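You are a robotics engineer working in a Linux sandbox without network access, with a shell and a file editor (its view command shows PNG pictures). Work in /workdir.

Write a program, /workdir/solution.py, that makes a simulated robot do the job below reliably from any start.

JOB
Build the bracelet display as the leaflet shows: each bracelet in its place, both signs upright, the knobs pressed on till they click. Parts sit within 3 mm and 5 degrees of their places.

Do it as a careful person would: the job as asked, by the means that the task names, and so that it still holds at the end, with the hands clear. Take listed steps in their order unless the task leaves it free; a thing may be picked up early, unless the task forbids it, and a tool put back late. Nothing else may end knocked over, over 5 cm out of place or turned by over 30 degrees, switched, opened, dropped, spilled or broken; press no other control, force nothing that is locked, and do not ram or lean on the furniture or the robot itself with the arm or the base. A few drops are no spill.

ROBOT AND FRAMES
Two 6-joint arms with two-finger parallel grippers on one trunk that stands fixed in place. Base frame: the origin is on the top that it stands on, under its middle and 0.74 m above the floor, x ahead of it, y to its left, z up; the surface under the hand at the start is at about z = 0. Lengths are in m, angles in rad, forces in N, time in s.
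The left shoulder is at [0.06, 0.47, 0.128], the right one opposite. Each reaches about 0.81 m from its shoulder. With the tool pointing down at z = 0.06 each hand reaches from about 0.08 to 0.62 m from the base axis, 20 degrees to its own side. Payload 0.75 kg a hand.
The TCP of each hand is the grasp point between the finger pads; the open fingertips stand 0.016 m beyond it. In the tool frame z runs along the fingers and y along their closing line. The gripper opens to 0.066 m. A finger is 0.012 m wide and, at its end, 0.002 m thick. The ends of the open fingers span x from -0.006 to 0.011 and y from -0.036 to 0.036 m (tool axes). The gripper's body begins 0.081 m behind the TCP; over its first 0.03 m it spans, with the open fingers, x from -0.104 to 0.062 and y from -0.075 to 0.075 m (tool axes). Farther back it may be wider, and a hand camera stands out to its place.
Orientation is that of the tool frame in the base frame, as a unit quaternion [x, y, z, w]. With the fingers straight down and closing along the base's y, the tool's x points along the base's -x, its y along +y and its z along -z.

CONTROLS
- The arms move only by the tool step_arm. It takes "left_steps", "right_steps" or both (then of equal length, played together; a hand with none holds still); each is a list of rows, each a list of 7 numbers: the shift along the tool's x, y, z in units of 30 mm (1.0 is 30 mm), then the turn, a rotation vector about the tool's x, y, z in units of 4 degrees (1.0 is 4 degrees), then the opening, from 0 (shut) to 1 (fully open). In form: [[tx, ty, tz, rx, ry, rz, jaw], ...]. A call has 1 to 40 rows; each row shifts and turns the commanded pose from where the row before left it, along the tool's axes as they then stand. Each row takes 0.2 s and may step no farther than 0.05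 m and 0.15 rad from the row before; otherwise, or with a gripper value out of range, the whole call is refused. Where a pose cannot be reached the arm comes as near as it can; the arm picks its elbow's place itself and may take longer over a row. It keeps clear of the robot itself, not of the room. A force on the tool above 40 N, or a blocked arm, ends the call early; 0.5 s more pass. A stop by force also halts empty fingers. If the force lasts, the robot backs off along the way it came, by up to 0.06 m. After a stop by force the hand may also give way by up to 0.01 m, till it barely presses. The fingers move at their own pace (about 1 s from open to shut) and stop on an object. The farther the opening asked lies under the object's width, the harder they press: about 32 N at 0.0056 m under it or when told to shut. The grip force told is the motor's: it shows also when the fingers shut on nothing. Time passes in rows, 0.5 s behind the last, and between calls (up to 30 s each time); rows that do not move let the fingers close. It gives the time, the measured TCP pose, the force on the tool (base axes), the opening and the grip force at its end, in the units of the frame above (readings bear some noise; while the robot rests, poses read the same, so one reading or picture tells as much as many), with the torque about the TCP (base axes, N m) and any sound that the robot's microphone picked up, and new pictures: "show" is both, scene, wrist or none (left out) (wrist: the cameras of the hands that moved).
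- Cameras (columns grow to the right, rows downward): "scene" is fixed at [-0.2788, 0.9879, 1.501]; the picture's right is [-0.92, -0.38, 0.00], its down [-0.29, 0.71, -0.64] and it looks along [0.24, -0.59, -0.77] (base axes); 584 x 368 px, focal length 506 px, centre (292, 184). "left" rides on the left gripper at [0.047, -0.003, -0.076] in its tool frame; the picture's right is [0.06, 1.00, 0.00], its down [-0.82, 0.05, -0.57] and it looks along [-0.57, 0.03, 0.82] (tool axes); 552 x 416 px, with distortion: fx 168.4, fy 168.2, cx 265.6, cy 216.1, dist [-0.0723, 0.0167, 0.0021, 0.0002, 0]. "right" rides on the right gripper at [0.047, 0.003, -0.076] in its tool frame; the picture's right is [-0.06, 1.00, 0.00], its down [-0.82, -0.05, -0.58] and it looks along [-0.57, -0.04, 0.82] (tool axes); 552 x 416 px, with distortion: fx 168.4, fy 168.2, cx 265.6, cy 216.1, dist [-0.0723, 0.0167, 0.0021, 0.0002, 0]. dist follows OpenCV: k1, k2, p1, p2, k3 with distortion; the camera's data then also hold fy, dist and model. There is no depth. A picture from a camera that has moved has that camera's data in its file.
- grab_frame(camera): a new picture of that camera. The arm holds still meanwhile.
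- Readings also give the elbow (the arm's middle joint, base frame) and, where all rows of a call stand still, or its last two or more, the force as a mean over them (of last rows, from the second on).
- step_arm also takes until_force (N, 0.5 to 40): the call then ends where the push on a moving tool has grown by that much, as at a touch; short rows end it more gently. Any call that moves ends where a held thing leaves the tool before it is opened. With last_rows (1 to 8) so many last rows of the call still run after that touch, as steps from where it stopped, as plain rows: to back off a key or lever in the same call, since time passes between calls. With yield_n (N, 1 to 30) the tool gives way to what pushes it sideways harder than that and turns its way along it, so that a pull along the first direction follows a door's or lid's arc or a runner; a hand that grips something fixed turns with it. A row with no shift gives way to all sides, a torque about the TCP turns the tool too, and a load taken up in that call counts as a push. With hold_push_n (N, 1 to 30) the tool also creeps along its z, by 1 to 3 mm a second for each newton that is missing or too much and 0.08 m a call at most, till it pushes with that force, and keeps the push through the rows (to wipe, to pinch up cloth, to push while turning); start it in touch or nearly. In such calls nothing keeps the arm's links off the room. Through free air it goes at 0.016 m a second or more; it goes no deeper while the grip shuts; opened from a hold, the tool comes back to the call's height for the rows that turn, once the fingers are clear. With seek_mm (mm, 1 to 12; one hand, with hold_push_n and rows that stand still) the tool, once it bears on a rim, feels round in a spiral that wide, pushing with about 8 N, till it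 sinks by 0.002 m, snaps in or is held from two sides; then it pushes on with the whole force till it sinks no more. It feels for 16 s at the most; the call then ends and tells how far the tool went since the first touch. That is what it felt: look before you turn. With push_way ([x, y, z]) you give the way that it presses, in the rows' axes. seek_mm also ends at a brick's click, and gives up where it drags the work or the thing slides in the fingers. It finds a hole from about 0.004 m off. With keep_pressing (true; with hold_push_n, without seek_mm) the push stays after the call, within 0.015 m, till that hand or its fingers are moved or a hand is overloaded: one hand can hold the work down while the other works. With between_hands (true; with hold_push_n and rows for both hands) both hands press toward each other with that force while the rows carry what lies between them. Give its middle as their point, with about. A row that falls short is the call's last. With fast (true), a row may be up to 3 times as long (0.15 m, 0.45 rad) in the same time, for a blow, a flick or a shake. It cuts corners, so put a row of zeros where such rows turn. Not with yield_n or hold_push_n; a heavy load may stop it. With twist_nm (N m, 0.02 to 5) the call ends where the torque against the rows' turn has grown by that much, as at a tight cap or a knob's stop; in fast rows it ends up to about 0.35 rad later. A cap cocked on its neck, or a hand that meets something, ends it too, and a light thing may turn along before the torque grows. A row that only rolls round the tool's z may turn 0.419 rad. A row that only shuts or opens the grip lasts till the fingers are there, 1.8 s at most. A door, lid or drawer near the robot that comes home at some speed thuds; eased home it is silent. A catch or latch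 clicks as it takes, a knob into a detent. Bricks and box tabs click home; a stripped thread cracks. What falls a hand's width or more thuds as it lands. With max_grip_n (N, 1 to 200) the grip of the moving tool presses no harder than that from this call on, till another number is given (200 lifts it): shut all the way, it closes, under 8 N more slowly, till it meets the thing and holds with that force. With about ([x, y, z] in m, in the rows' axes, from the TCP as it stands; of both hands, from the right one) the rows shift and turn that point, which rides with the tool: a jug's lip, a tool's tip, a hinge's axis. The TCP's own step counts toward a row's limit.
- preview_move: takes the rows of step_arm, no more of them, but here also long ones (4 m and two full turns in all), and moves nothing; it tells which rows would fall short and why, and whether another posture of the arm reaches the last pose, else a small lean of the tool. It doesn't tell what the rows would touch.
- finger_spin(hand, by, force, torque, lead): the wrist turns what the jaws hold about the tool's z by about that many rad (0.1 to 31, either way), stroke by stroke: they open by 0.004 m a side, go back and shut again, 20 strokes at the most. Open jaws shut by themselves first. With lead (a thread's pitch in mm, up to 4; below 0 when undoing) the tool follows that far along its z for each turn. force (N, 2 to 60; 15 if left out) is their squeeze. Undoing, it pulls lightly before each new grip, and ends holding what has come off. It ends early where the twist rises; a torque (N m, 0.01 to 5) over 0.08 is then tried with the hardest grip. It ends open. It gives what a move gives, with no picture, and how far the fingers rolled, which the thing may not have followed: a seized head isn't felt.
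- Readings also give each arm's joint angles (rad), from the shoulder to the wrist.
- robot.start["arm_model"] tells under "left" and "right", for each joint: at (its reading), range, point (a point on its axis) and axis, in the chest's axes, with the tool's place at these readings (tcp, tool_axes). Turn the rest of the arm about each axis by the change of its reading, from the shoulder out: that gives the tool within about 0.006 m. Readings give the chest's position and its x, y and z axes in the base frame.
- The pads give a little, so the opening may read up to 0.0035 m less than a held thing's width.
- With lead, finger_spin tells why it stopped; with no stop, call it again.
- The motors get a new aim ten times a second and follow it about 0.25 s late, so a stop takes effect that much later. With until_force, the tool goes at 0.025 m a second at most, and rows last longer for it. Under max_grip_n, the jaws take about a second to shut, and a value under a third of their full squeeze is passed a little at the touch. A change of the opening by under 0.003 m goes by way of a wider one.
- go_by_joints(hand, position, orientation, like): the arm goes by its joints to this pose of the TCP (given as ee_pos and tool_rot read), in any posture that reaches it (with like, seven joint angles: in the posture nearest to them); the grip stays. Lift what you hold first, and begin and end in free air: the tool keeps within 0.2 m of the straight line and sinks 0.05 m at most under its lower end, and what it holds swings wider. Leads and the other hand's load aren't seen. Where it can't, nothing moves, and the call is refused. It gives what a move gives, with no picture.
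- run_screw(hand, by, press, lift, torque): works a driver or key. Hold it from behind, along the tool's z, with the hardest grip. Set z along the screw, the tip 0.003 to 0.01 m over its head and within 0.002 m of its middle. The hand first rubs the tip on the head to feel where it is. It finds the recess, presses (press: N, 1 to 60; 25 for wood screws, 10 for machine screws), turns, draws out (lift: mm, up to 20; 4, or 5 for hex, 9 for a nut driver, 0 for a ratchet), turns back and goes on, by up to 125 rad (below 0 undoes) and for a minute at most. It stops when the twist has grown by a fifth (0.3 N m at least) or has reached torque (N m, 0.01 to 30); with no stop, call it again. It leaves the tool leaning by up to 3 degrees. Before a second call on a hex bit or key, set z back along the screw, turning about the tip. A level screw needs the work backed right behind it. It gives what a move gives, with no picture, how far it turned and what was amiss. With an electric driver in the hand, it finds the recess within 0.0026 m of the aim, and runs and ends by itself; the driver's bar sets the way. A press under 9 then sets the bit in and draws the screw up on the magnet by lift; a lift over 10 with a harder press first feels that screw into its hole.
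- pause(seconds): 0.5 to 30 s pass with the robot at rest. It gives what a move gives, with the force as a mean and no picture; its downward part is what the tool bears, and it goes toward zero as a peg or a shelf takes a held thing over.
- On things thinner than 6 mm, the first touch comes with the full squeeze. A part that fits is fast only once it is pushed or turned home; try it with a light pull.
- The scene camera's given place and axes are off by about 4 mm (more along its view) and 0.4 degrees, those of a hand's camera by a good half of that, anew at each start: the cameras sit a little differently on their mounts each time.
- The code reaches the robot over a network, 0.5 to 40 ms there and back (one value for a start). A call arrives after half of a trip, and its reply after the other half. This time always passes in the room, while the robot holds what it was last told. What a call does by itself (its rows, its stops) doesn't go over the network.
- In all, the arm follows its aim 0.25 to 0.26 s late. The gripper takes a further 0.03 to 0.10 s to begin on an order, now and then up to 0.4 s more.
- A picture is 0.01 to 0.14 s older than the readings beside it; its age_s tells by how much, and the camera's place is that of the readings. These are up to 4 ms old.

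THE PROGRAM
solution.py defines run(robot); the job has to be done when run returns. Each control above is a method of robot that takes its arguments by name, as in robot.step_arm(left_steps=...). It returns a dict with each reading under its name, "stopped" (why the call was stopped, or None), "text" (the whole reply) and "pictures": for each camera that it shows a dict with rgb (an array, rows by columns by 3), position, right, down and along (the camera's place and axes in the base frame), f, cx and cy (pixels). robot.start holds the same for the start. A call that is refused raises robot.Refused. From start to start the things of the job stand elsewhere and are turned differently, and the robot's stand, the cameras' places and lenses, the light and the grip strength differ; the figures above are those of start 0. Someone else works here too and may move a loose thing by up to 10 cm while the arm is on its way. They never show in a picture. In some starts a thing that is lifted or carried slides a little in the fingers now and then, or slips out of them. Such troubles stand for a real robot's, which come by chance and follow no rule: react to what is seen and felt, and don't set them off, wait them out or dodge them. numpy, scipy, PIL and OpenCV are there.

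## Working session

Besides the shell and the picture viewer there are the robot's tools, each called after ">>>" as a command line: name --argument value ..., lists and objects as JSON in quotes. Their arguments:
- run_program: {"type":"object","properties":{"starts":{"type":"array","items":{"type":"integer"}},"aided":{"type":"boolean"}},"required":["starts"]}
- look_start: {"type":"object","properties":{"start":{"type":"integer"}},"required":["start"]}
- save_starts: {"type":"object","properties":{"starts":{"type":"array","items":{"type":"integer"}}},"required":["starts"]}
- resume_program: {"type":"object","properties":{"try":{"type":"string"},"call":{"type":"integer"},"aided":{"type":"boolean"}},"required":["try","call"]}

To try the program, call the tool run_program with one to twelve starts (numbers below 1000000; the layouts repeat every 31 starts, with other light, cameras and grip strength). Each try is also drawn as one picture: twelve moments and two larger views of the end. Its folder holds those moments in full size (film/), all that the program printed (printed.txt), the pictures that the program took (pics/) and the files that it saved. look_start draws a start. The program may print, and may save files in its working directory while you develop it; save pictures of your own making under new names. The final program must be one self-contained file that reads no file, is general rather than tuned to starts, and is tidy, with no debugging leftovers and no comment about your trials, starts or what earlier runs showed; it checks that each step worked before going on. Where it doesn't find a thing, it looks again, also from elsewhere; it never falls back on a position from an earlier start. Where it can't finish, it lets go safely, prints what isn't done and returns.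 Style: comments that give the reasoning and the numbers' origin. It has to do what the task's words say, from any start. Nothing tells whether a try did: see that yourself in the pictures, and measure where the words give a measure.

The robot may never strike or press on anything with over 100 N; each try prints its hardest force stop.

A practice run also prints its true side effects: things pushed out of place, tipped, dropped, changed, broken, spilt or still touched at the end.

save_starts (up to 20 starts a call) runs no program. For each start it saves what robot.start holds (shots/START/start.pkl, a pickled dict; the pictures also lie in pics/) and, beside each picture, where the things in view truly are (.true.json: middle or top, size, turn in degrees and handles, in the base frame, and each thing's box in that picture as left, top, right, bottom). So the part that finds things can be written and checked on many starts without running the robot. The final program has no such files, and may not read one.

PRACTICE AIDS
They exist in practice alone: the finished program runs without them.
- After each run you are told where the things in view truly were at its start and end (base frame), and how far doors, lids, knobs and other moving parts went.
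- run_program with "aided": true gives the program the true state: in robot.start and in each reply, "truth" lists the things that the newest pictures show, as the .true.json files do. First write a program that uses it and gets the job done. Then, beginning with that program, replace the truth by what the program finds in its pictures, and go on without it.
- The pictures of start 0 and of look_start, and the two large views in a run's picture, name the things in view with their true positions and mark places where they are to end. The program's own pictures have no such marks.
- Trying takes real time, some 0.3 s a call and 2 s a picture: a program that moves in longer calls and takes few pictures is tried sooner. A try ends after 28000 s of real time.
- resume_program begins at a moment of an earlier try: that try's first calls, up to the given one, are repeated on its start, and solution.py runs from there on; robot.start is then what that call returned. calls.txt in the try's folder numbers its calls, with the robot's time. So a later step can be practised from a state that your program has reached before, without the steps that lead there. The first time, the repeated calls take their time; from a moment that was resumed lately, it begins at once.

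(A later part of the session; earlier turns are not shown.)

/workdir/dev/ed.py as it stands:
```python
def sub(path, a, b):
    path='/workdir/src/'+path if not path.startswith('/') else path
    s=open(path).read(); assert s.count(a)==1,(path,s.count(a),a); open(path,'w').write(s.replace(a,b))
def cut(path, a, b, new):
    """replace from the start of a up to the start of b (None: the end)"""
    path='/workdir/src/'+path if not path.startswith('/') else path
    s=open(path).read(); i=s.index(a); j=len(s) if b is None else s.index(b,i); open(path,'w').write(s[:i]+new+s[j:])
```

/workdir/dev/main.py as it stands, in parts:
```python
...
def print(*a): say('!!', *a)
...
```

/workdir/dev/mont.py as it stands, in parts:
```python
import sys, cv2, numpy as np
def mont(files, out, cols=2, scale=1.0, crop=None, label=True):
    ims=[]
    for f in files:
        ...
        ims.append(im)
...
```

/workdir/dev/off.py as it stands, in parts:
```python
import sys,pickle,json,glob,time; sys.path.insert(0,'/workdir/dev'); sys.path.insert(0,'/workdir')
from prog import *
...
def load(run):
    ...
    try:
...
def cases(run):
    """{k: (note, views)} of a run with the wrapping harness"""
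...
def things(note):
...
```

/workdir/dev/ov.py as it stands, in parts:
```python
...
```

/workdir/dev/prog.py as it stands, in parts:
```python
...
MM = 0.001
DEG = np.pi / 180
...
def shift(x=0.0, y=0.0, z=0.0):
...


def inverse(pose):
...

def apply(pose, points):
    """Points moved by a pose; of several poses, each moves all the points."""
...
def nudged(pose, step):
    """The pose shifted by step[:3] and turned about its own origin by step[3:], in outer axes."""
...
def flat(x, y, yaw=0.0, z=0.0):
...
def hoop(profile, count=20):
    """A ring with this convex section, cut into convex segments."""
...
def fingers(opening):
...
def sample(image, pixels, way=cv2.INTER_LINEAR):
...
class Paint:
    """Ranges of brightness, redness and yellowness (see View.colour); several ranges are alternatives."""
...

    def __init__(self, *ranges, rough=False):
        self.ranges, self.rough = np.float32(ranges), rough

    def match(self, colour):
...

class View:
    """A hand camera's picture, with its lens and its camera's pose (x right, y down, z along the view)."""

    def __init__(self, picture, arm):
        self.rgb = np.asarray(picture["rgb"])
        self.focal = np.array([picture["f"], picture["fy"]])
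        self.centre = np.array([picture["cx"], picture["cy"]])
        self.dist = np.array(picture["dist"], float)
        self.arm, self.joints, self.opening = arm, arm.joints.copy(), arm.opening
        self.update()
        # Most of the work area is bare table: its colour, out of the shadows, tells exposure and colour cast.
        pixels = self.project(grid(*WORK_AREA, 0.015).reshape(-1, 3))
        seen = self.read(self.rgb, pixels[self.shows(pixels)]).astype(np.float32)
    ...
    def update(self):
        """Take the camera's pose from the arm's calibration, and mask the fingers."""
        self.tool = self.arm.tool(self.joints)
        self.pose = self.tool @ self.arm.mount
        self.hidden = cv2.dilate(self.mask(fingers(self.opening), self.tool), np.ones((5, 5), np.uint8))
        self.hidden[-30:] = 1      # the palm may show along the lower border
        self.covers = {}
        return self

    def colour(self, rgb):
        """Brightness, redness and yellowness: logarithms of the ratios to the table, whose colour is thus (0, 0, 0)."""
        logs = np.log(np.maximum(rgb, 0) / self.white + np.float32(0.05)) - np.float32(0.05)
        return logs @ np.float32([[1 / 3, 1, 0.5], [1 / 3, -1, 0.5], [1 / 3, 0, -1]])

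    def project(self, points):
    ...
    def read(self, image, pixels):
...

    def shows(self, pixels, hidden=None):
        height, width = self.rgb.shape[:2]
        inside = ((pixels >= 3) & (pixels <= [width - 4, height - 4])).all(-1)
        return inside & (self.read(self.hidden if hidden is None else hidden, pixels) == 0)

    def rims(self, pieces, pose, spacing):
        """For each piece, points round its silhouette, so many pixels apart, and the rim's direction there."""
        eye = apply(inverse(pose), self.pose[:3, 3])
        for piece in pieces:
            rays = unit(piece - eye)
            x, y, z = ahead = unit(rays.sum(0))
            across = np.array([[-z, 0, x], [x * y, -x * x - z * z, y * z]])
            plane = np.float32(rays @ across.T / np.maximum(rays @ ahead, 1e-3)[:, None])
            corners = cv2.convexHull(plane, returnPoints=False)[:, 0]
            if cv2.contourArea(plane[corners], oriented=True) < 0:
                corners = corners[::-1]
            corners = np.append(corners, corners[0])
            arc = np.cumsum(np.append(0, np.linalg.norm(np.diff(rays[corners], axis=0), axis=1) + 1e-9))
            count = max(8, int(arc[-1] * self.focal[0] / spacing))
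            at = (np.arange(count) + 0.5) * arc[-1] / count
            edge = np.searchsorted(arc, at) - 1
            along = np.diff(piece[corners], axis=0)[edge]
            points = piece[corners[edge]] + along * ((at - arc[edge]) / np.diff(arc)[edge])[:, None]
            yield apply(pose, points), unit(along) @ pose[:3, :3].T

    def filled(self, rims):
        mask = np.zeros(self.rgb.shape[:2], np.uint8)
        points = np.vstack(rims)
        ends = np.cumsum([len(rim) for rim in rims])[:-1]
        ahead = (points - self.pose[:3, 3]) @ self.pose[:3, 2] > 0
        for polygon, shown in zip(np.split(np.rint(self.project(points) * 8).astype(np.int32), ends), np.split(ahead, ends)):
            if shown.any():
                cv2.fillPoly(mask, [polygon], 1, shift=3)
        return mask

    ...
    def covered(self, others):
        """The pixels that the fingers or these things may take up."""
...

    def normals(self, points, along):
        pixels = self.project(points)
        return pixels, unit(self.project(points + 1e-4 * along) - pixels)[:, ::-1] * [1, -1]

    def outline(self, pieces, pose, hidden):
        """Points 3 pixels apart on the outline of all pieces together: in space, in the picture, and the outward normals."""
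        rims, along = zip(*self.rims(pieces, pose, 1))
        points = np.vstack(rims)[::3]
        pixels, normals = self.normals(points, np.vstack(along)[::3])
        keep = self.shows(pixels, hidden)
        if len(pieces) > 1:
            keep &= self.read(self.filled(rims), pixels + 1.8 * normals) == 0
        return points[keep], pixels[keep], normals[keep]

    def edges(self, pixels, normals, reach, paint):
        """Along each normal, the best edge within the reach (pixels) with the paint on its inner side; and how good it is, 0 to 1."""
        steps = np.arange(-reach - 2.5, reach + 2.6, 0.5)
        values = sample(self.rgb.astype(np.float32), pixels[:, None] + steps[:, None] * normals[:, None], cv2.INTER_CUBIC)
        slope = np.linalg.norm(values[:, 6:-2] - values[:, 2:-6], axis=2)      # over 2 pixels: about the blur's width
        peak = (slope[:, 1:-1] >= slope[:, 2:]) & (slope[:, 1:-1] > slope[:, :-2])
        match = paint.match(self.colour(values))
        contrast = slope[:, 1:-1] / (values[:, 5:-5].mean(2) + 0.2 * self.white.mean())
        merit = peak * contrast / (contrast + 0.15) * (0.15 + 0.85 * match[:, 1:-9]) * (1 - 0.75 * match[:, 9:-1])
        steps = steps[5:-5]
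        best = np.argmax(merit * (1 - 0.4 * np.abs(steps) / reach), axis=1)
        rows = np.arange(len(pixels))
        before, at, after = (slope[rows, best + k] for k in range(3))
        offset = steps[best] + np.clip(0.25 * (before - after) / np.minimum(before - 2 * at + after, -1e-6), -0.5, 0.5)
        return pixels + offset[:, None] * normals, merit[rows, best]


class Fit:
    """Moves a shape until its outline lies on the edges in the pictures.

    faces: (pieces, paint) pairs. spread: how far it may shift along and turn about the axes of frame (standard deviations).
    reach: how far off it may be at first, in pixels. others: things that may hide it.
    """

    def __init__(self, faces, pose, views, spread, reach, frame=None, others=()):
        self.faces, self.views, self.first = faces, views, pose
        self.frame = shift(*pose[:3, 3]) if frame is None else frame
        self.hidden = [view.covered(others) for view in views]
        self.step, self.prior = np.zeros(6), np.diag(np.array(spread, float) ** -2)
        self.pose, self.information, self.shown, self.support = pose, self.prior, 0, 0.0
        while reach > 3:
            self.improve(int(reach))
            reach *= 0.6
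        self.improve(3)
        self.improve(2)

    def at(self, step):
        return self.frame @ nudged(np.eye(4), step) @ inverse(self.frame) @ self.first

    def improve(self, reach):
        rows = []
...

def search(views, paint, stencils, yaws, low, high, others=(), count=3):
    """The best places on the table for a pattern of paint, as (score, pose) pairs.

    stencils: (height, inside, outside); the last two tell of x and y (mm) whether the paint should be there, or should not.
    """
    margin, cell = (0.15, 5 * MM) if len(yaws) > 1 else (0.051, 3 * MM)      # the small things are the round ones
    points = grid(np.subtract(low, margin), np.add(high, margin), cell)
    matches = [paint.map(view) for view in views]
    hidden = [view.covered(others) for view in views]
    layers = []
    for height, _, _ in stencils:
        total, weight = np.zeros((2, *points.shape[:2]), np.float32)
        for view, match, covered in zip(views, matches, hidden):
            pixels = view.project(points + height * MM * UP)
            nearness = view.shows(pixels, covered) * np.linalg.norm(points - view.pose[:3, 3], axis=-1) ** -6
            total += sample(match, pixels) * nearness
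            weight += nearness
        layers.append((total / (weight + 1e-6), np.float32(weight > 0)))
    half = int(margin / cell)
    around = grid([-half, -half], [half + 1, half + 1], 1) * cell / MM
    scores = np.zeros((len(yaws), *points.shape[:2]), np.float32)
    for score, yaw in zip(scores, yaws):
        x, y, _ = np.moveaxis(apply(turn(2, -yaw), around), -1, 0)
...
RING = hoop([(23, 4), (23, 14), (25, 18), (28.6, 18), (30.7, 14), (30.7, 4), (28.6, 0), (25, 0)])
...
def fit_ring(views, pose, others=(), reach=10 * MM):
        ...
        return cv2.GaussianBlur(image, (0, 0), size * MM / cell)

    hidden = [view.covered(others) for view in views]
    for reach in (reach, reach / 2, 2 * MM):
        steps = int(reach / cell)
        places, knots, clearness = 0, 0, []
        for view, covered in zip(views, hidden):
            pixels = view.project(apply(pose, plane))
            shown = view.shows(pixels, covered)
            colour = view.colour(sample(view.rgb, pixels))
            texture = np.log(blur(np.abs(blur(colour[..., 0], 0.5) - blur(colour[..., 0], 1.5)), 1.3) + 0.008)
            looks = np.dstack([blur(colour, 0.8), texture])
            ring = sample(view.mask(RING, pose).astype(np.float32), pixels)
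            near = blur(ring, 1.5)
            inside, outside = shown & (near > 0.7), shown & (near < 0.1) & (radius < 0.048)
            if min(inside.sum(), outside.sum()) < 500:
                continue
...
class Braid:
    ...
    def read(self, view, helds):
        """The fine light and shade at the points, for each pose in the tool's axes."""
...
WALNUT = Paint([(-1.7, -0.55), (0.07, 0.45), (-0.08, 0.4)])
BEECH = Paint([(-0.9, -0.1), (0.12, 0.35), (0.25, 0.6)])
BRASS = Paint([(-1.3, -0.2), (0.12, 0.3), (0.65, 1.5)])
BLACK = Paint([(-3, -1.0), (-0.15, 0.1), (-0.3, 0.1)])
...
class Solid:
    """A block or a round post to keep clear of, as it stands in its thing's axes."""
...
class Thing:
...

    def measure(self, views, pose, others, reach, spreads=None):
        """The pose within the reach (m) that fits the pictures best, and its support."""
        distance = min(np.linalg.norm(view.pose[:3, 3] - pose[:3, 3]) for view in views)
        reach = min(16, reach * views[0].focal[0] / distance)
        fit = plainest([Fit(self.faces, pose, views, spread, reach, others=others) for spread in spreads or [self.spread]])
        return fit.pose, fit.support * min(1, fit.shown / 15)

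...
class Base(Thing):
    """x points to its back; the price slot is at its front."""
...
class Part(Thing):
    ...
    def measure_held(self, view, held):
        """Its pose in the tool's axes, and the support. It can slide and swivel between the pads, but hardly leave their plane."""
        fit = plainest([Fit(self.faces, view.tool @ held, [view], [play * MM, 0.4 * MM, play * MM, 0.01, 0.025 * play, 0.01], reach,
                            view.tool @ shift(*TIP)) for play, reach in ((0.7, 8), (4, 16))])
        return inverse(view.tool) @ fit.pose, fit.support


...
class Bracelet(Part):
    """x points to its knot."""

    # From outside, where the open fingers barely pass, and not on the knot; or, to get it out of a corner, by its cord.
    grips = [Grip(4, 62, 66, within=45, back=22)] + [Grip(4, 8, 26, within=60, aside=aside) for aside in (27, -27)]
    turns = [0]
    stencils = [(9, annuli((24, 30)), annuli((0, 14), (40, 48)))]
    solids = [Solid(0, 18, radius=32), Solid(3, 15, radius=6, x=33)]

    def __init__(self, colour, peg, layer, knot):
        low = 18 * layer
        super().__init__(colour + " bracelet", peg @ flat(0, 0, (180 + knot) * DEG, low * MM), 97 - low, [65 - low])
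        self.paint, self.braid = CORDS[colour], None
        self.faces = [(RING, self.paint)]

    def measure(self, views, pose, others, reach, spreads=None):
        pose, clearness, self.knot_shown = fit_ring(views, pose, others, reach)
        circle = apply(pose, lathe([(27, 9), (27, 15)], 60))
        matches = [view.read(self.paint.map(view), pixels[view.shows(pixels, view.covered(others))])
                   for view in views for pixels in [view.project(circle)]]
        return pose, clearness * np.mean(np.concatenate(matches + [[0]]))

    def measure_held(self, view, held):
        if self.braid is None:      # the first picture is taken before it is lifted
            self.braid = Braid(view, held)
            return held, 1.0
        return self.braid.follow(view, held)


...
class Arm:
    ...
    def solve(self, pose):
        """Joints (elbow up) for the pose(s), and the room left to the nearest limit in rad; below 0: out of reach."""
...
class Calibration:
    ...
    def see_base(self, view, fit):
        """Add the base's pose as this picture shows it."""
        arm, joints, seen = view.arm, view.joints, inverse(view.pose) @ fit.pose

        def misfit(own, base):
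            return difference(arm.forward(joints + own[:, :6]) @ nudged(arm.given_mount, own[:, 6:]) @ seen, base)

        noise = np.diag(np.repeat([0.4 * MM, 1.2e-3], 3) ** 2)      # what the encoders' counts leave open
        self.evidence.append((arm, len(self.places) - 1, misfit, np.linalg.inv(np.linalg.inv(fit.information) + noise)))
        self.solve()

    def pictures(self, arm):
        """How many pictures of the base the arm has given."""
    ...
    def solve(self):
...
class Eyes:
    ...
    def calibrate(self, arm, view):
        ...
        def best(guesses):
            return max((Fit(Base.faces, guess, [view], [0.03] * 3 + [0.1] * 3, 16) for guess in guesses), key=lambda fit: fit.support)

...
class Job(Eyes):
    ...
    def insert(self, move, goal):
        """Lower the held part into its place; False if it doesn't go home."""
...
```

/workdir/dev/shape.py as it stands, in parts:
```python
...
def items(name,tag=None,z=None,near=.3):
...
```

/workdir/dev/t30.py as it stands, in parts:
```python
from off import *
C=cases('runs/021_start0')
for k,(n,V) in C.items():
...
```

View /workdir/tmp/a.png

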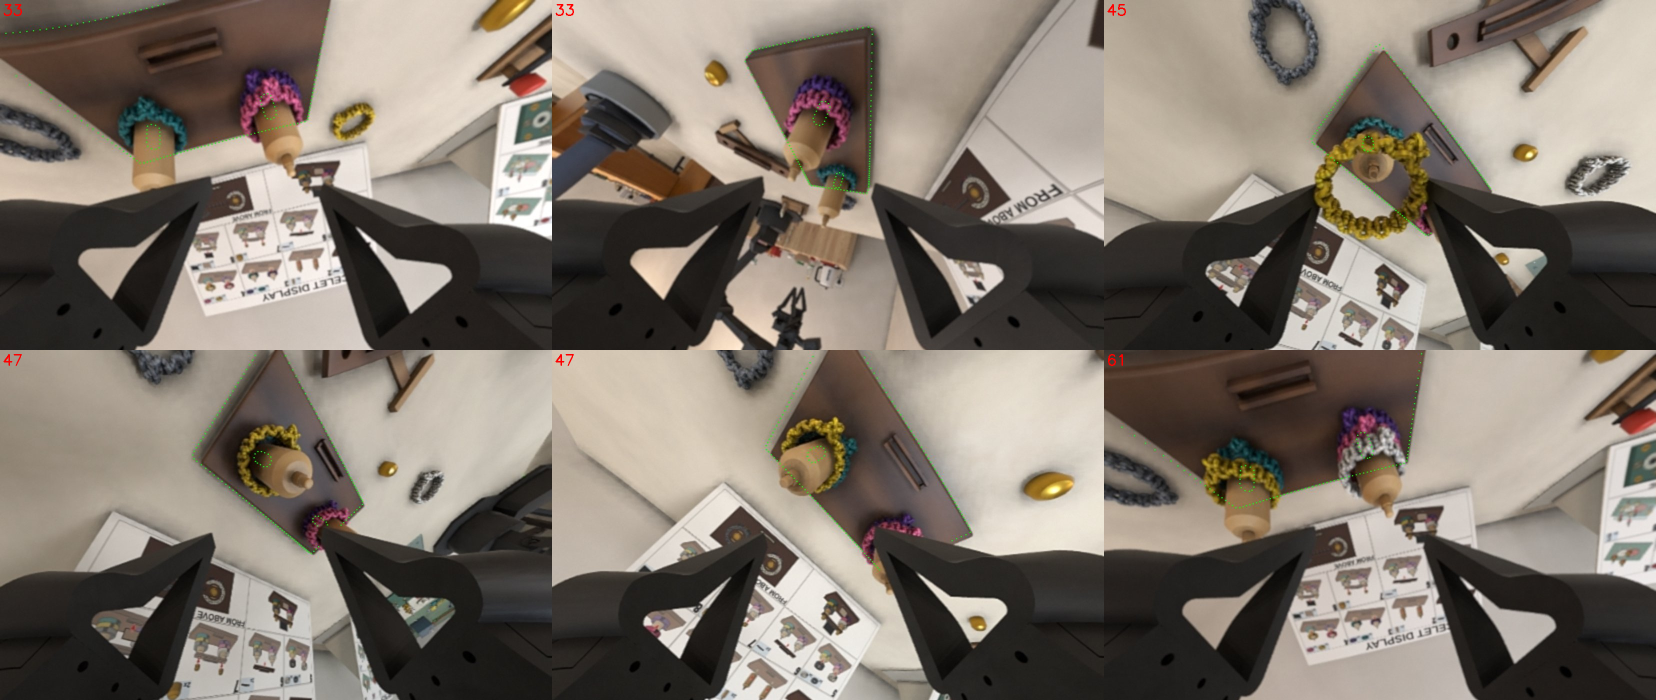

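```bash
cd /workdir && cat > dev/t31.py <<'E'
from off import *
import prog
C=cases('runs/021_start0'); ims=[]
for k in (45,47,33):
    n,V=C[k]; T=things(n); others=[t for t in T[1:] if t.pose is not None]
    for v in V[:1]:
        hid=v.covered(others); im=cv2.resize(v.rgb[...,::-1].copy(),None,fx=3,fy=3,interpolation=cv2.INTER_CUBIC)
        im[cv2.resize(hid,None,fx=3,fy=3,interpolation=0)>0]//=2
        for pieces,paint in Base.faces:
            P,px,nn=v.outline(pieces,T[0].pose,hid)
            if not len(P): continue
            f,m=v.edges(px,nn,9,paint)
            for a,b,c in zip(px,f,m):
                cv2.circle(im,tuple(np.rint(a*3+1).astype(int)),1,(0,255,0),-1); cv2.circle(im,tuple(np.rint(b*3+1).astype(int)),2,(0,0,255) if c>.3 else (255,0,0),-1)
        ims.append(im[:800,400:1400] if k!=33 else im[:800,:1000])
mont(ims,'tmp/a.png',2,.8)
E
python3 dev/t31.py
```

```text
(no output)
```

View /workdir/tmp/a.png

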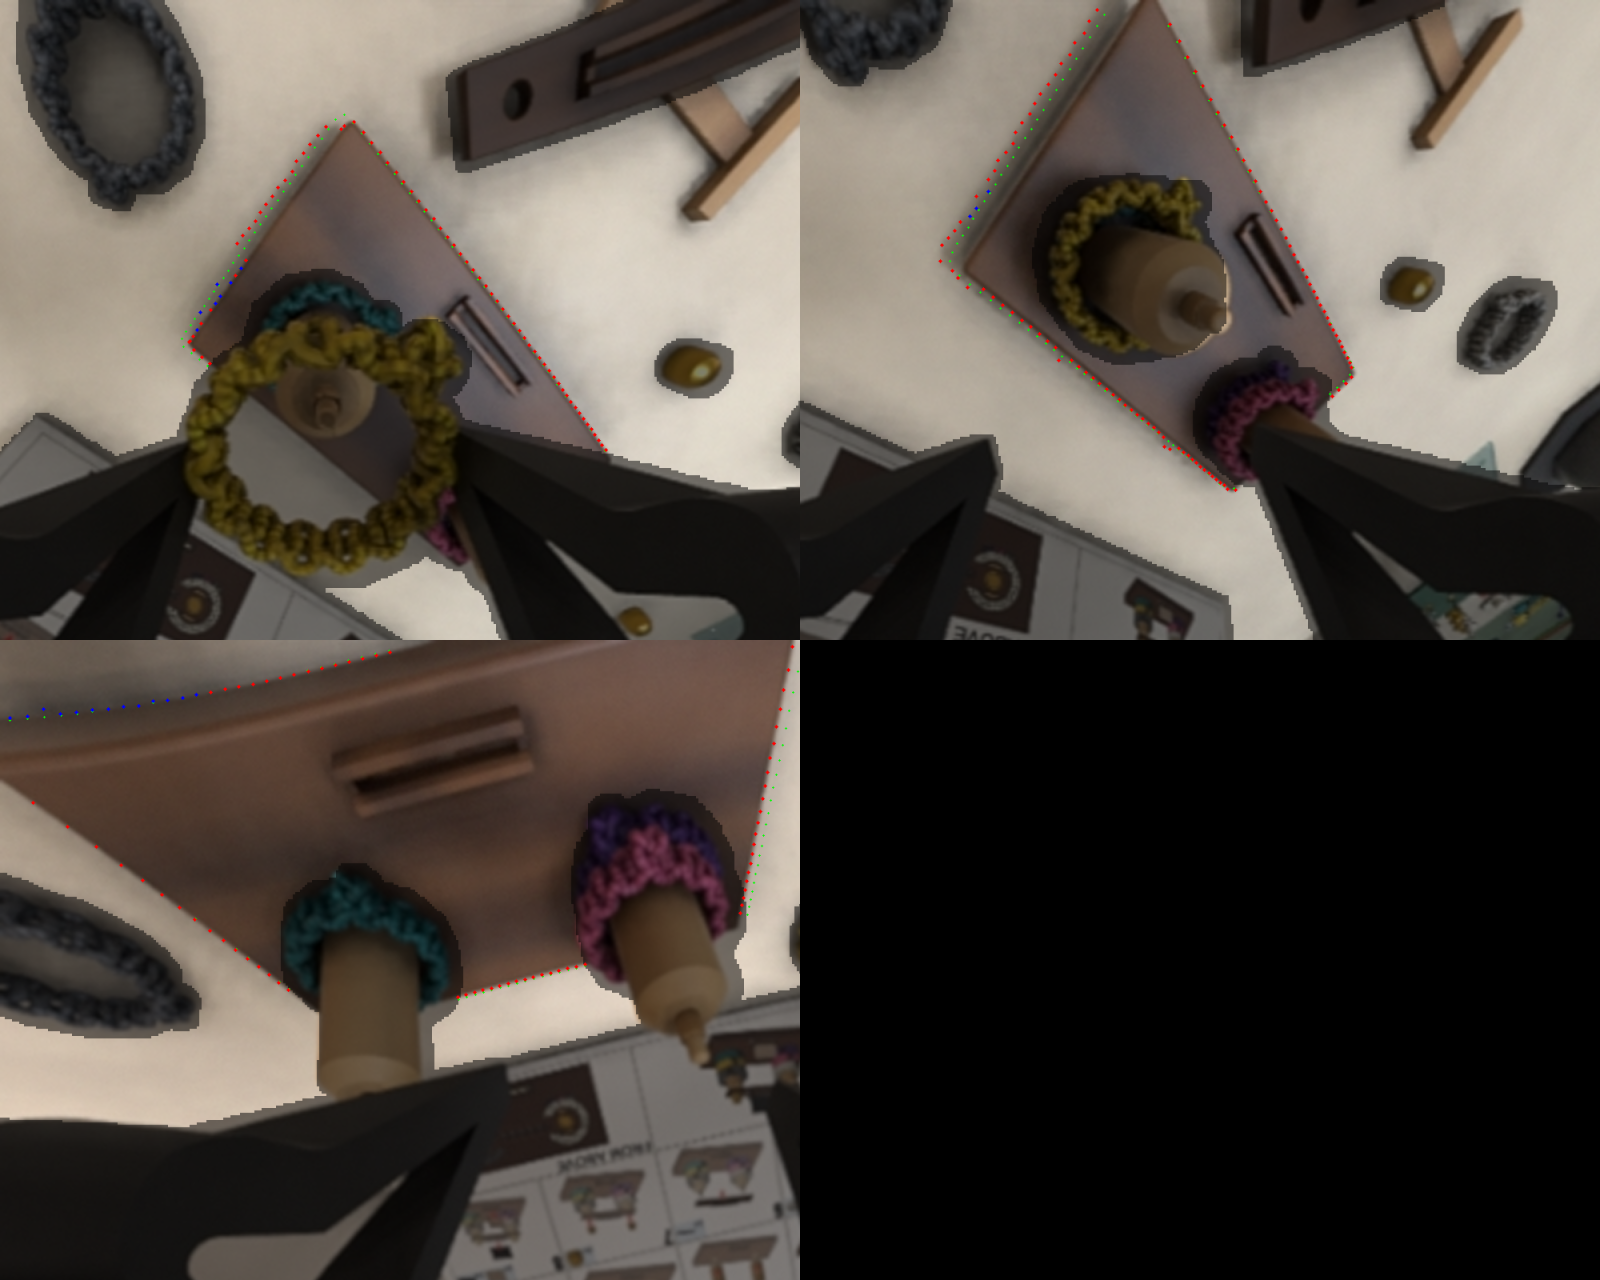

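```bash
cd /workdir && cat > dev/t32.py <<'E'
from off import *
C=cases('runs/021_start0')
np.set_printoptions(linewidth=250,precision=2,suppress=True)
for k,p,d in ((47,(187,47),(-.83,-.55)),(45,(228,62),(-.8,-.6)),(33,(50,27),(-.1,-1)),(47,(290,50),(.87,-.5))):
    v=C[k][1][0]; s=np.arange(-9,10,1.); px=np.array(p)+s[:,None]*np.array(d)
    val=sample(v.rgb.astype(np.float32),px[None])[0]; c=v.colour(val)
    print(k,v.white); print(c.T); print(WALNUT.match(c))
E
python3 dev/t32.py
```

```text
47 [199.  192.  180.5]
[[-0.16 -0.17 -0.18 -0.18 -0.18 -0.18 -0.18 -0.18 -0.18 -0.18 -0.18 -0.18 -0.2  -0.21 -0.23 -0.24 -0.26 -0.26 -0.26]
 [ 0.02  0.02  0.02  0.02  0.02  0.02  0.02  0.01  0.01  0.02  0.02  0.02  0.02  0.02  0.02  0.02  0.02  0.02  0.02]
 [ 0.03  0.03  0.03  0.02  0.03  0.03  0.03  0.03  0.03  0.04  0.04  0.03  0.03  0.03  0.03  0.03  0.04  0.04  0.04]]
[0.09 0.09 0.1  0.11 0.12 0.11 0.1  0.1  0.09 0.1  0.1  0.11 0.12 0.14 0.18 0.18 0.22 0.22 0.21]
45 [205. 198. 186.]
[[-0.13 -0.12 -0.13 -0.13 -0.12 -0.12 -0.12 -0.12 -0.12 -0.12 -0.12 -0.12 -0.13 -0.15 -0.16 -0.17 -0.19 -0.19 -0.21]
 [ 0.03  0.03  0.02  0.02  0.03  0.03  0.03  0.03  0.03  0.03  0.02  0.03  0.02  0.02  0.03  0.03  0.02  0.02  0.02]
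 [ 0.04  0.04  0.04  0.04  0.04  0.04  0.04  0.04  0.04  0.04  0.04  0.04  0.04  0.04  0.03  0.03  0.03  0.04  0.03]]
[0.08 0.07 0.07 0.07 0.07 0.07 0.07 0.08 0.07 0.07 0.06 0.07 0.07 0.09 0.12 0.11 0.13 0.13 0.15]
33 [221. 209. 196.]
[[-1.13 -1.15 -1.17 -1.19 -1.22 -1.24 -1.27 -1.27 -1.23 -1.13 -1.11 -1.11 -1.07 -1.05 -1.03 -1.   -0.99 -0.96 -0.92]
 [ 0.14  0.15  0.15  0.14  0.13  0.11  0.13  0.12  0.1   0.06  0.03  0.03  0.04  0.04  0.04  0.04  0.04  0.04  0.05]
 [ 0.19  0.18  0.17  0.18  0.16  0.17  0.16  0.15  0.11  0.06  0.05  0.03  0.03  0.03  0.05  0.04  0.05  0.06  0.06]]
[1.   1.   1.   1.   1.   1.   1.   1.   1.   0.98 0.74 0.74 0.81 0.82 0.8  0.83 0.8  0.85 0.91]
47 [199.  192.  180.5]
[[-0.75 -0.76 -0.75 -0.75 -0.74 -0.73 -0.72 -0.72 -0.72 -0.69 -0.7  -0.7  -0.69 -0.69 -0.69 -0.68 -0.67 -0.67 -0.67]
 [ 0.04  0.04  0.05  0.04  0.04  0.05  0.07  0.08  0.08  0.08  0.09  0.09  0.1   0.1   0.1   0.1   0.1   0.1   0.11]
 [-0.04 -0.03 -0.03 -0.04 -0.03 -0.02 -0.02 -0.02 -0.01 -0.    0.02  0.01  0.02  0.03  0.03  0.04  0.04  0.04  0.04]]
[0.85 0.85 0.89 0.84 0.88 0.95 1.   1.   1.   1.   1.   1.   1.   1.   1.   1.   1.   1.   1.  ]
```

```bash
cd /workdir && cat > dev/t32.py <<'E'
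from off import *
C=cases('runs/021_start0')
np.set_printoptions(linewidth=250,precision=2,suppress=True)
for k,p in ((47,((400+(1040-800)/.8)/3,120/.8/3)),(45,((400+275/.8)/3,200/.8/3))):
    n,V=C[k]; v=V[0]; P,px,nn=v.outline(Base.faces[0][0],n['pose'],v.hidden); i=np.linalg.norm(px-p,axis=1).argmin()
    s=np.arange(-12,8,1.); q=px[i]+s[:,None]*nn[i]
    val=sample(v.rgb.astype(np.float32),q[None])[0]; c=v.colour(val)
    print(k,v.white); print(c.T); print(WALNUT.match(c))
E
python3 dev/t32.py
```

```text
47 [199.  192.  180.5]
[[-1.08 -1.08 -1.13 -1.13 -1.07 -0.99 -0.93 -0.9  -0.84 -0.75 -0.66 -0.56 -0.44 -0.36 -0.31 -0.28 -0.27 -0.26 -0.26 -0.26]
 [ 0.15  0.1   0.06  0.04  0.04  0.05  0.06  0.06  0.06  0.05  0.05  0.03  0.03  0.02  0.02  0.02  0.02  0.03  0.02  0.02]
 [ 0.19  0.14  0.11  0.1   0.09  0.09  0.1   0.1   0.1   0.09  0.07  0.06  0.06  0.05  0.05  0.05  0.04  0.04  0.04  0.04]]
[1.   1.   0.98 0.86 0.85 0.93 0.99 0.99 0.96 0.95 0.9  0.77 0.59 0.4  0.29 0.25 0.25 0.24 0.22 0.21]
45 [205. 198. 186.]
[[-0.82 -0.82 -0.83 -0.89 -1.   -0.98 -0.87 -0.81 -0.73 -0.63 -0.56 -0.48 -0.39 -0.3  -0.26 -0.23 -0.21 -0.2  -0.19 -0.17]
 [ 0.19  0.2   0.21  0.22  0.22  0.17  0.09  0.06  0.05  0.04  0.04  0.04  0.03  0.03  0.02  0.02  0.02  0.02  0.02  0.02]
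 [ 0.19  0.19  0.21  0.24  0.26  0.2   0.12  0.08  0.06  0.07  0.06  0.06  0.05  0.05  0.04  0.04  0.04  0.03  0.03  0.04]]
[1.   1.   1.   1.   1.   1.   1.   0.98 0.89 0.86 0.86 0.74 0.54 0.34 0.21 0.18 0.14 0.12 0.11 0.1 ]
```

```bash
cd /workdir && python3 - <<'E'
import json,glob
t=json.load(open(glob.glob('shots/0/**/*scene*.true.json',recursive=True)[0]))
t=t['things'] if isinstance(t,dict) else t
seen=set()
for x in t:
    if x['name'] in seen: continue
    seen.add(x['name']); print({k:v for k,v in x.items() if k not in('box',)})
E
CROP=380,200,720,480 python3 dev/ov.py 021 5 1 93 94 100 101 103 113 115 124 125 109
```

```text
{'name': 'display base', 'centre': [0.36, -0.08, 0.022], 'size': [0.23, 0.12, 0.044], 'yaw': -90.0, 'tilt': 0, 'foot_top_z': [0.0, 0.044]}
{'name': 'display roll', 'centre': [0.28, 0.149, 0.049], 'size': [0.036, 0.036, 0.097], 'yaw': 65.0, 'tilt': 0, 'foot_top_z': [0.0, 0.097]}
{'name': 'purple bracelet', 'centre': [0.018, -0.137, 0.009], 'size': [0.07, 0.064, 0.018], 'yaw': -16.0, 'tilt': 0, 'foot_top_z': [0.0, 0.018]}
{'name': 'teal bracelet', 'centre': [0.471, 0.236, 0.009], 'size': [0.07, 0.064, 0.018], 'yaw': -14.0, 'tilt': 0, 'foot_top_z': [0.0, 0.018]}
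{'name': 'pink bracelet', 'centre': [0.482, -0.449, 0.009], 'size': [0.07, 0.064, 0.018], 'yaw': 26.0, 'tilt': 0, 'foot_top_z': [0.0, 0.018]}
{'name': 'yellow bracelet', 'centre': [0.455, 0.115, 0.009], 'size': [0.07, 0.064, 0.018], 'yaw': -117.0, 'tilt': 0, 'foot_top_z': [0.0, 0.018]}
{'name': 'white bracelet', 'centre': [0.174, 0.138, 0.009], 'size': [0.07, 0.064, 0.018], 'yaw': -90.0, 'tilt': 0, 'foot_top_z': [0.0, 0.018]}
{'name': 'grey bracelet', 'centre': [0.36, -0.272, 0.009], 'size': [0.07, 0.064, 0.018], 'yaw': 23.0, 'tilt': 0, 'foot_top_z': [0.0, 0.018]}
{'name': 'top bar', 'centre': [0.2, -0.119, 0.019], 'size': [0.164, 0.028, 0.019], 'yaw': 149.0, 'tilt': 8, 'foot_top_z': [0.0, 0.037]}
{'name': 'header sign', 'centre': [0.211, -0.382, 0.035], 'size': [0.07, 0.003, 0.05], 'yaw': -115.0, 'tilt': 0, 'foot_top_z': [0.01, 0.06]}
{'name': 'price sign', 'centre': [0.156, -0.357, 0.03], 'size': [0.05, 0.003, 0.04], 'yaw': -115.0, 'tilt': 0, 'foot_top_z': [0.01, 0.05]}
{'name': 'brass knob', 'centre': [0.354, 0.223, 0.011], 'size': [0.022, 0.022, 0.021], 'yaw': -119.0, 'tilt': 0, 'foot_top_z': [0.0, 0.021]}
{'name': 'bar rest', 'centre': [0.193, -0.1, 0.006], 'size': [0.1, 0.05, 0.012], 'yaw': -78.0, 'tilt': 0, 'foot_top_z': [0.0, 0.012]}
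{'name': 'hand crank', 'centre': [0.404, 0.32, 0.031], 'size': [0.046, 0.018, 0.046], 'yaw': -180.0, 'tilt': 0, 'foot_top_z': [0.008, 0.054]}
```

View /workdir/tmp/a.png

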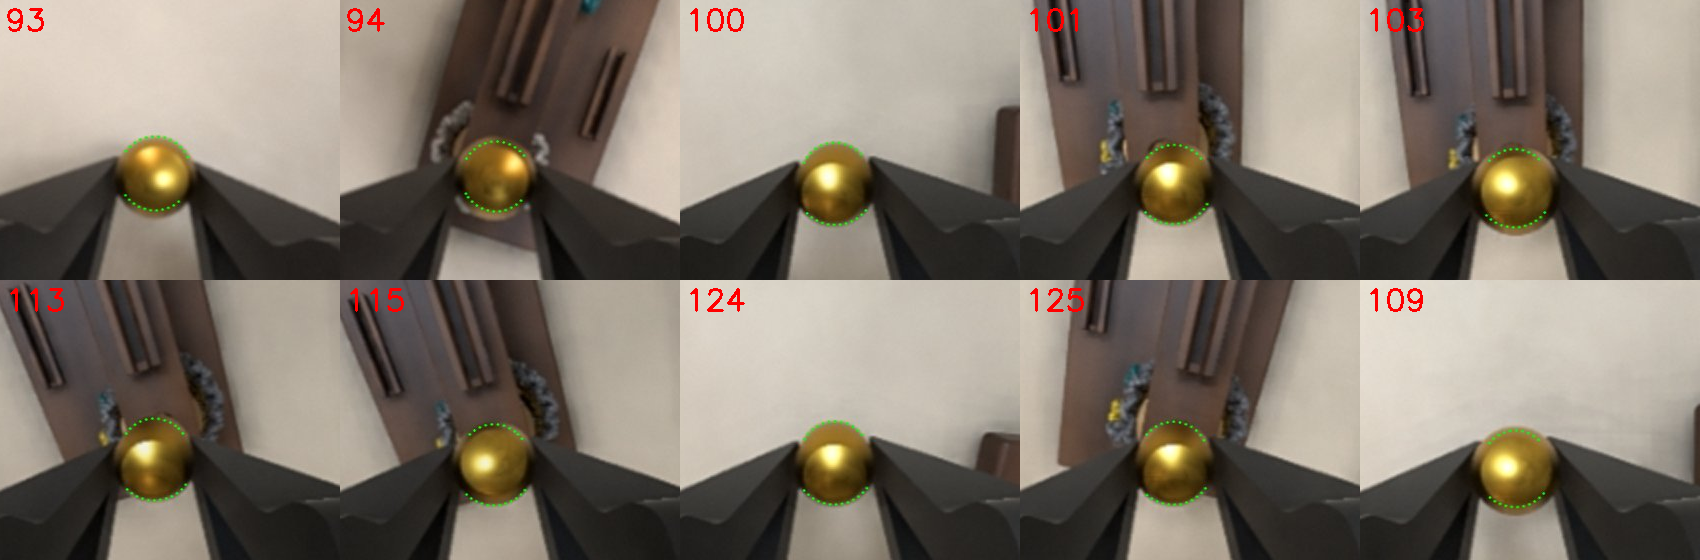

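```bash
cd /workdir && cp -r src src_v2 && cp dev/prog.py dev/prog_v2.py
cat > /tmp/e1.py <<'E'
import sys; sys.path.insert(0,'/workdir/dev')
from ed import *
P='20_pictures.py'
sub(P,'''    def __init__(self, *ranges, rough=False):
        self.ranges, self.rough = np.float32(ranges), rough
''','''    def __init__(self, *ranges, rough=False, fringe=0.2):
        """fringe: by so many pixels its edges may all seem to lie inside or outside of the true ones."""
        self.ranges, self.rough, self.fringe = np.float32(ranges), rough, fringe
''')
sub(P,'''        self.hidden = cv2.dilate(self.mask(fingers(self.opening), self.tool), np.ones((5, 5), np.uint8))
        self.hidden[-30:] = 1      # the palm may show along the lower border
''','''        self.hidden = 255 * cv2.dilate(self.mask(fingers(self.opening), self.tool), np.ones((5, 5), np.uint8))
        self.hidden[-30:] = 255      # the palm may show along the lower border
''')
cut(P,'    def shows(self','    def rims(','''    def shows(self, pixels, hidden=None, heights=0.0):
        """Whether what lies at these pixels, at these heights, is in sight (see covered)."""
        height, width = self.rgb.shape[:2]
        inside = ((pixels >= 3) & (pixels <= [width - 4, height - 4])).all(-1)
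        return inside & (self.read(self.hidden if hidden is None else hidden, pixels) <= np.clip(heights / MM + 1.5, 0, 254))

''')
cut(P,'    def filled(self','    def normals(','''    def polygons(self, rims):
        """The rims in the picture, in eighths of a pixel; of those behind the camera, nothing."""
        points = np.vstack(rims)
        ends = np.cumsum([len(rim) for rim in rims])[:-1]
        ahead = (points - self.pose[:3, 3]) @ self.pose[:3, 2] > 0
        pixels = np.rint(self.project(points) * 8).astype(np.int32)
        return [polygon for polygon, shown in zip(np.split(pixels, ends), np.split(ahead, ends)) if shown.any()]

    def filled(self, polygons, values=itertools.repeat(1)):
        mask = np.zeros(self.rgb.shape[:2], np.uint8)
        for polygon, value in zip(polygons, values):
            cv2.fillPoly(mask, [polygon], value, shift=3)
        return mask

    def mask(self, pieces, pose):
        return self.filled(self.polygons([points for points, _ in self.rims(pieces, pose, 1.5)]))

    def covered(self, others):
        """For each pixel, below what height (mm) the fingers or these things may hide what is there: the camera looks down."""
        for thing in others:
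            if self.covers.get(thing, [None])[0] is not thing.pose:
                tops = [int(min(apply(thing.pose, piece)[:, 2].max() / MM, 255)) for piece in thing.hull()]
                rims = [points for points, _ in self.rims(thing.hull(), thing.pose, 2)]
                self.covers[thing] = thing.pose, [(polygon, top) for rim, top in zip(rims, tops) for polygon in self.polygons([rim])]
        covers = sorted((cover for thing in others for cover in self.covers[thing][1]), key=lambda cover: cover[1])
        heights = self.filled([polygon for polygon, _ in covers], [top for _, top in covers])
        return np.maximum(self.hidden, cv2.dilate(heights, np.ones((5, 5), np.uint8)))

''')
sub(P,'''        keep = self.shows(pixels, hidden)
        if len(pieces) > 1:
            keep &= self.read(self.filled(rims), pixels + 1.8 * normals) == 0
''','''        keep = self.shows(pixels, hidden, points[:, 2])
        if len(pieces) > 1:
            keep &= self.read(self.filled(self.polygons(rims)), pixels + 1.8 * normals) == 0
''')
cut(P,'    def edges(self','def search(','''    def edges(self, pixels, normals, reach, paint):
        """Along each normal, the best edge within the reach (pixels) with the paint on its inner side; and how good it is, 0 to 1.

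        Next to a thing its shadow may be as dark as it is. But a shadow has no hue and fades slowly; so hue counts threefold, and
        of the change over 2 pixels (the blur's width), only what it has beyond the change before and behind.
        """
        steps = np.arange(-reach - 3, reach + 3.1, 0.5)
        values = sample(self.rgb.astype(np.float32), pixels[:, None] + steps[:, None] * normals[:, None], cv2.INTER_CUBIC)
        tones = values / self.white @ (self.TONES * np.float32([1, HUE, HUE]))
        change = tones[:, 4:] - tones[:, :-4]
        slope = np.linalg.norm(change[:, 3:-3], axis=2)
        peak = (slope[:, 1:-1] >= slope[:, 2:]) & (slope[:, 1:-1] > slope[:, :-2])
        contrast = np.linalg.norm(change[:, 4:-4] - (change[:, :-8] + change[:, 8:]) / 2, axis=2) / (tones[:, 6:-6, 0] + 0.2)
        match = paint.match(self.colour(values))
        merit = peak * contrast / (contrast + HALF) * (0.15 + 0.85 * match[:, 2:-10]) * (1 - OUTER * match[:, 10:-2])
        steps = steps[6:-6]
        best = np.argmax(merit * (1 - 0.4 * np.abs(steps) / reach), axis=1)
        rows = np.arange(len(pixels))
        before, at, after = (slope[rows, best + k] for k in range(3))
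        offset = steps[best] + np.clip(0.25 * (before - after) / np.minimum(before - 2 * at + after, -1e-6), -0.5, 0.5)
        return pixels + offset[:, None] * normals, merit[rows, best]


HUE, HALF, OUTER = 3, 0.1, 0.6


class Fit:
    """Moves a thing until its outline lies on the edges in the pictures.

    spread: how far it may shift along and turn about the axes of frame (standard deviations). reach: how far off it may be at
    first, in pixels. others: things that may hide it. riders: those of them that stand on it, and whose outlines count too.
    """

    def __init__(self, thing, pose, views, spread, reach, frame=None, others=(), riders=()):
        self.first, self.frame = pose, shift(*pose[:3, 3]) if frame is None else frame
        self.faces = [(view, view.covered([other for other in others if other is not owner]), [apply(place, piece) for piece in pieces], paint)
                      for owner, place in [(thing, np.eye(4))] + [(rider, rider.place) for rider in riders]
                      for pieces, paint in owner.faces for view in views]
        self.step, self.prior = np.zeros(7), np.diag(np.array([*spread, thing.paint.fringe]) ** -2)
        self.pose, self.information, self.shown, self.support = pose, self.prior, 0, 0.0
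        while reach > 3:
            self.improve(int(reach))
            reach *= 0.6
        self.improve(3)
        self.improve(2)

    def at(self, step):
        return self.frame @ nudged(np.eye(4), step) @ inverse(self.frame) @ self.first

    def improve(self, reach):
        rows = []
        around = [self.at(self.step[:6] + 1e-5 * e) @ inverse(self.pose) for e in np.eye(6)]
        for view, hidden, pieces, paint in self.faces:
            points, pixels, normals = view.outline(pieces, self.pose, hidden)
            if len(points):
                found, merit = view.edges(pixels + self.step[6] * normals, normals, reach, paint)
                slopes = ((view.project(apply(np.array(around), points)) - pixels) * normals).sum(-1).T / 1e-5
                rows.append(np.c_[slopes, np.ones(len(points)), ((found - pixels) * normals).sum(1) - self.step[6],
                                  merit * view.shows(found, hidden, points[:, 2])])
        if not rows:
            return
        rows = np.vstack(rows)
        slopes, gaps, trust = rows[:, :7], rows[:, 7], np.clip(rows[:, 8] / 0.4, 0, 1) ** 2
        change = np.zeros(7)
        for scale in np.geomspace(reach / 2, max(0.4, reach / 6), 8):      # far points count less and less
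            weights = trust / (1 + ((gaps - slopes @ change) / scale) ** 2) / (1.2 * scale) ** 2
            self.information = slopes.T @ (weights[:, None] * slopes) + self.prior
            change = np.linalg.solve(self.information, slopes.T @ (weights * gaps) - self.prior @ self.step)
        self.step = self.step + change
        self.pose = self.at(self.step[:6])
        self.shown = len(rows)
        self.support = np.mean((np.abs(gaps - slopes @ change) < 1) * np.sqrt(trust))      # the share of the outline that is borne out

    def doubt(self):
        """The covariance of the pose."""
        return np.linalg.inv(self.information)[:6, :6]


''')
sub(P,'''class View:
    """A hand camera's picture, with its lens and its camera's pose (x right, y down, z along the view)."""
''','''class View:
    """A hand camera's picture, with its lens and its camera's pose (x right, y down, z along the view)."""

    TONES = np.float32([[1 / 3, 1, 0.5], [1 / 3, -1, 0.5], [1 / 3, 0, -1]])      # brightness, redness and yellowness from RGB
''')
sub(P,"logs @ np.float32([[1 / 3, 1, 0.5], [1 / 3, -1, 0.5], [1 / 3, 0, -1]])","logs @ self.TONES")
sub(P,"view.shows(pixels, covered) * np.linalg","view.shows(pixels, covered, height * MM) * np.linalg")
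sub('22_ringfit.py',"shown = view.shows(pixels, covered)","shown = view.shows(pixels, covered, pose[2, 3] + 9 * MM)")
sub('25_parts.py',"pixels[view.shows(pixels, view.covered(others))]","pixels[view.shows(pixels, view.covered(others), circle[:, 2])]")
sub('25_parts.py',"Fit(self.faces, pose, views, spread, reach, others=others)","Fit(self, pose, views, spread, reach, others=others, riders=riders)")
sub('25_parts.py',"def measure(self, views, pose, others, reach, spreads=None):\n        \"\"\"","def measure(self, views, pose, others, reach, spreads=None, riders=()):\n        \"\"\"")
sub('25_parts.py',"Fit(self.faces, view.tool @ held","Fit(self, view.tool @ held")
sub('25_parts.py',"BRASS = Paint([(-1.3, -0.2), (0.12, 0.3), (0.65, 1.5)])","BRASS = Paint([(-1.3, -0.2), (0.12, 0.3), (0.65, 1.5)], fringe=1.0)      # at its rim it mirrors what is behind it")
sub('60_eyes.py',"Fit(Base.faces, guess,","Fit(self.base, guess,")
sub('40_calibration.py',"np.linalg.inv(np.linalg.inv(fit.information) + noise)","np.linalg.inv(fit.doubt() + noise)")
sub('25_parts.py','''        self.faces = [(RING, self.paint)]
''','''        self.faces = [(RING, self.paint)]

    def hull(self):
        return self.HULL
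''')
sub('25_parts.py','''    solids = [Solid(0, 18, radius=32), Solid(3, 15, radius=6, x=33)]
''','''    solids = [Solid(0, 18, radius=32), Solid(3, 15, radius=6, x=33)]
    HULL = hoop([(22, 0), (22, 18), (33, 18), (33, 0)], 12) + [solids[1].hull]
''')
E
python3 /tmp/e1.py && python3 build.py && cat > dev/t33.py <<'E'
from off import *
import prog
rng=np.random.default_rng(0)
C=[(r,k,n,V) for r in ('020','021') for k,(n,V) in cases(glob.glob('runs/%s*'%r)[0]).items() if n['what']=='base']
C=[c for c in C if c[0]=='021' and c[1]<104 or c[0]=='020' and c[1]<30]
def ev(ride,show=False):
    rng=np.random.default_rng(0); out=[]
    for r,k,n,V in C:
        T=things(n); B=T[0]; b=[t for v in V for t in (v.truth or []) if t['name']=='display base'][-1]
        nom=flat(b['centre'][0]-6.5e-3,b['centre'][1]+1.8e-3,(b['yaw']+90)*DEG); res=[]
        for d in ((0,0),(5,5),(-5,-5),(5,-5),(-5,5)):
            p0=shift(d[0]*MM,d[1]*MM)@nom
            for t in T[3:]:
                if t.mounted: t.pose=p0@t.place
            others=[t for t in T[1:] if t.pose is not None]
            riders=[t for t in others if t.mounted and isinstance(t,(Roll,Bar))] if ride else []
            p,s=B.measure(V,p0,others,9*MM,[[4*MM,4*MM,1*MM,.004,.004,.02]],riders)
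            res.append(np.r_[(apply(p,np.array([.014,0,.08]))-apply(nom,np.array([.014,0,.08])))*1e3,s])
        res=np.array(res); sp=np.abs(res[:,:2]-res[0,:2]).max(); out.append(np.r_[res[0],sp])
        if show: print(r,k,n['side'][0],len(V),res[0],'%.1f'%sp)
    out=np.array(out); print(ride,prog.HUE,prog.HALF,prog.OUTER,'mean',out.mean(0),'std',out.std(0)[:3],'bad',(out[:,4]>1).sum(),len(out),'min support %.2f'%out[:,3].min())
ev(0); ev(1,True)
E
time python3 dev/t33.py
```

```text
0 3 0.1 0.6 mean [ 0.11 -0.27  1.7   0.96  1.15] std [0.72 1.06 1.38] bad 9 33 min support 0.69
020 6 l 1 [ 0.06 -1.67  0.61  0.91] 1.6
020 7 l 2 [-0.36 -1.68  0.82  0.95] 0.0
020 13 r 1 [ 0.01 -0.86  0.88  0.89] 0.0
020 14 r 2 [ 0.28 -0.31  0.98  0.92] 0.0
020 20 r 1 [ 1.14 -0.83  1.22  0.97] 0.0
020 21 r 1 [ 0.78 -0.16  1.    0.96] 0.0
020 23 r 1 [ 0.72 -0.06  0.67  0.99] 0.0
020 27 r 1 [ 0.88 -0.42  1.41  0.96] 0.1
020 28 r 1 [0.27 0.11 0.84 0.97] 0.1
021 6 r 1 [0.86 0.04 1.37 0.97] 0.0
021 8 r 2 [1.32 0.37 2.9  0.84] 0.0
021 20 r 1 [-0.59  0.55  0.19  0.93] 7.6
021 22 r 2 [ 0.17 -0.25  3.64  0.86] 0.1
021 29 r 1 [0.03 0.74 0.52 1.  ] 0.0
021 31 r 2 [1.34 0.48 2.91 0.9 ] 0.0
021 33 l 2 [ 0.62 -3.48  4.29  0.69] 0.6
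021 45 r 1 [ 0.01 -0.12  1.08  0.93] 0.0
021 47 r 2 [-0.48 -0.66  3.61  0.81] 0.0
021 59 l 1 [-0.67 -1.93 -0.42  0.99] 0.0
021 61 l 2 [ 0.23 -2.66  1.89  0.63] 1.2
021 63 r 2 [0.6  0.63 3.23 0.95] 0.0
021 65 r 1 [-0.14 -0.7   1.76  0.96] 0.0
021 67 r 2 [0.92 0.55 3.22 0.96] 0.0
021 69 r 2 [0.55 0.8  3.15 0.96] 0.0
021 71 r 1 [ 0.2  -0.28  2.52  0.99] 0.0
021 73 r 2 [0.91 0.66 3.05 0.96] 0.0
021 80 r 1 [ 0.03 -0.05  0.88  0.97] 0.0
021 82 r 2 [-0.45 -0.32  4.86  0.81] 0.0
021 88 r 1 [-0.29  0.08  0.83  1.  ] 4.8
021 89 r 2 [0.56 1.29 0.22 0.86] 2.1
021 95 l 1 [-1.13 -2.07  1.29  0.82] 1.1
021 96 l 2 [-0.9  -2.28  1.21  0.79] 0.2
021 102 r 1 [-1.54  0.76  0.43  0.83] 6.1
1 3 0.1 0.6 mean [ 0.18 -0.42  1.73  0.91  0.79] std [0.69 1.11 1.31] bad 7 33 min support 0.63
real	0m33.015s
user	0m32.890s
sys	0m0.316s
```

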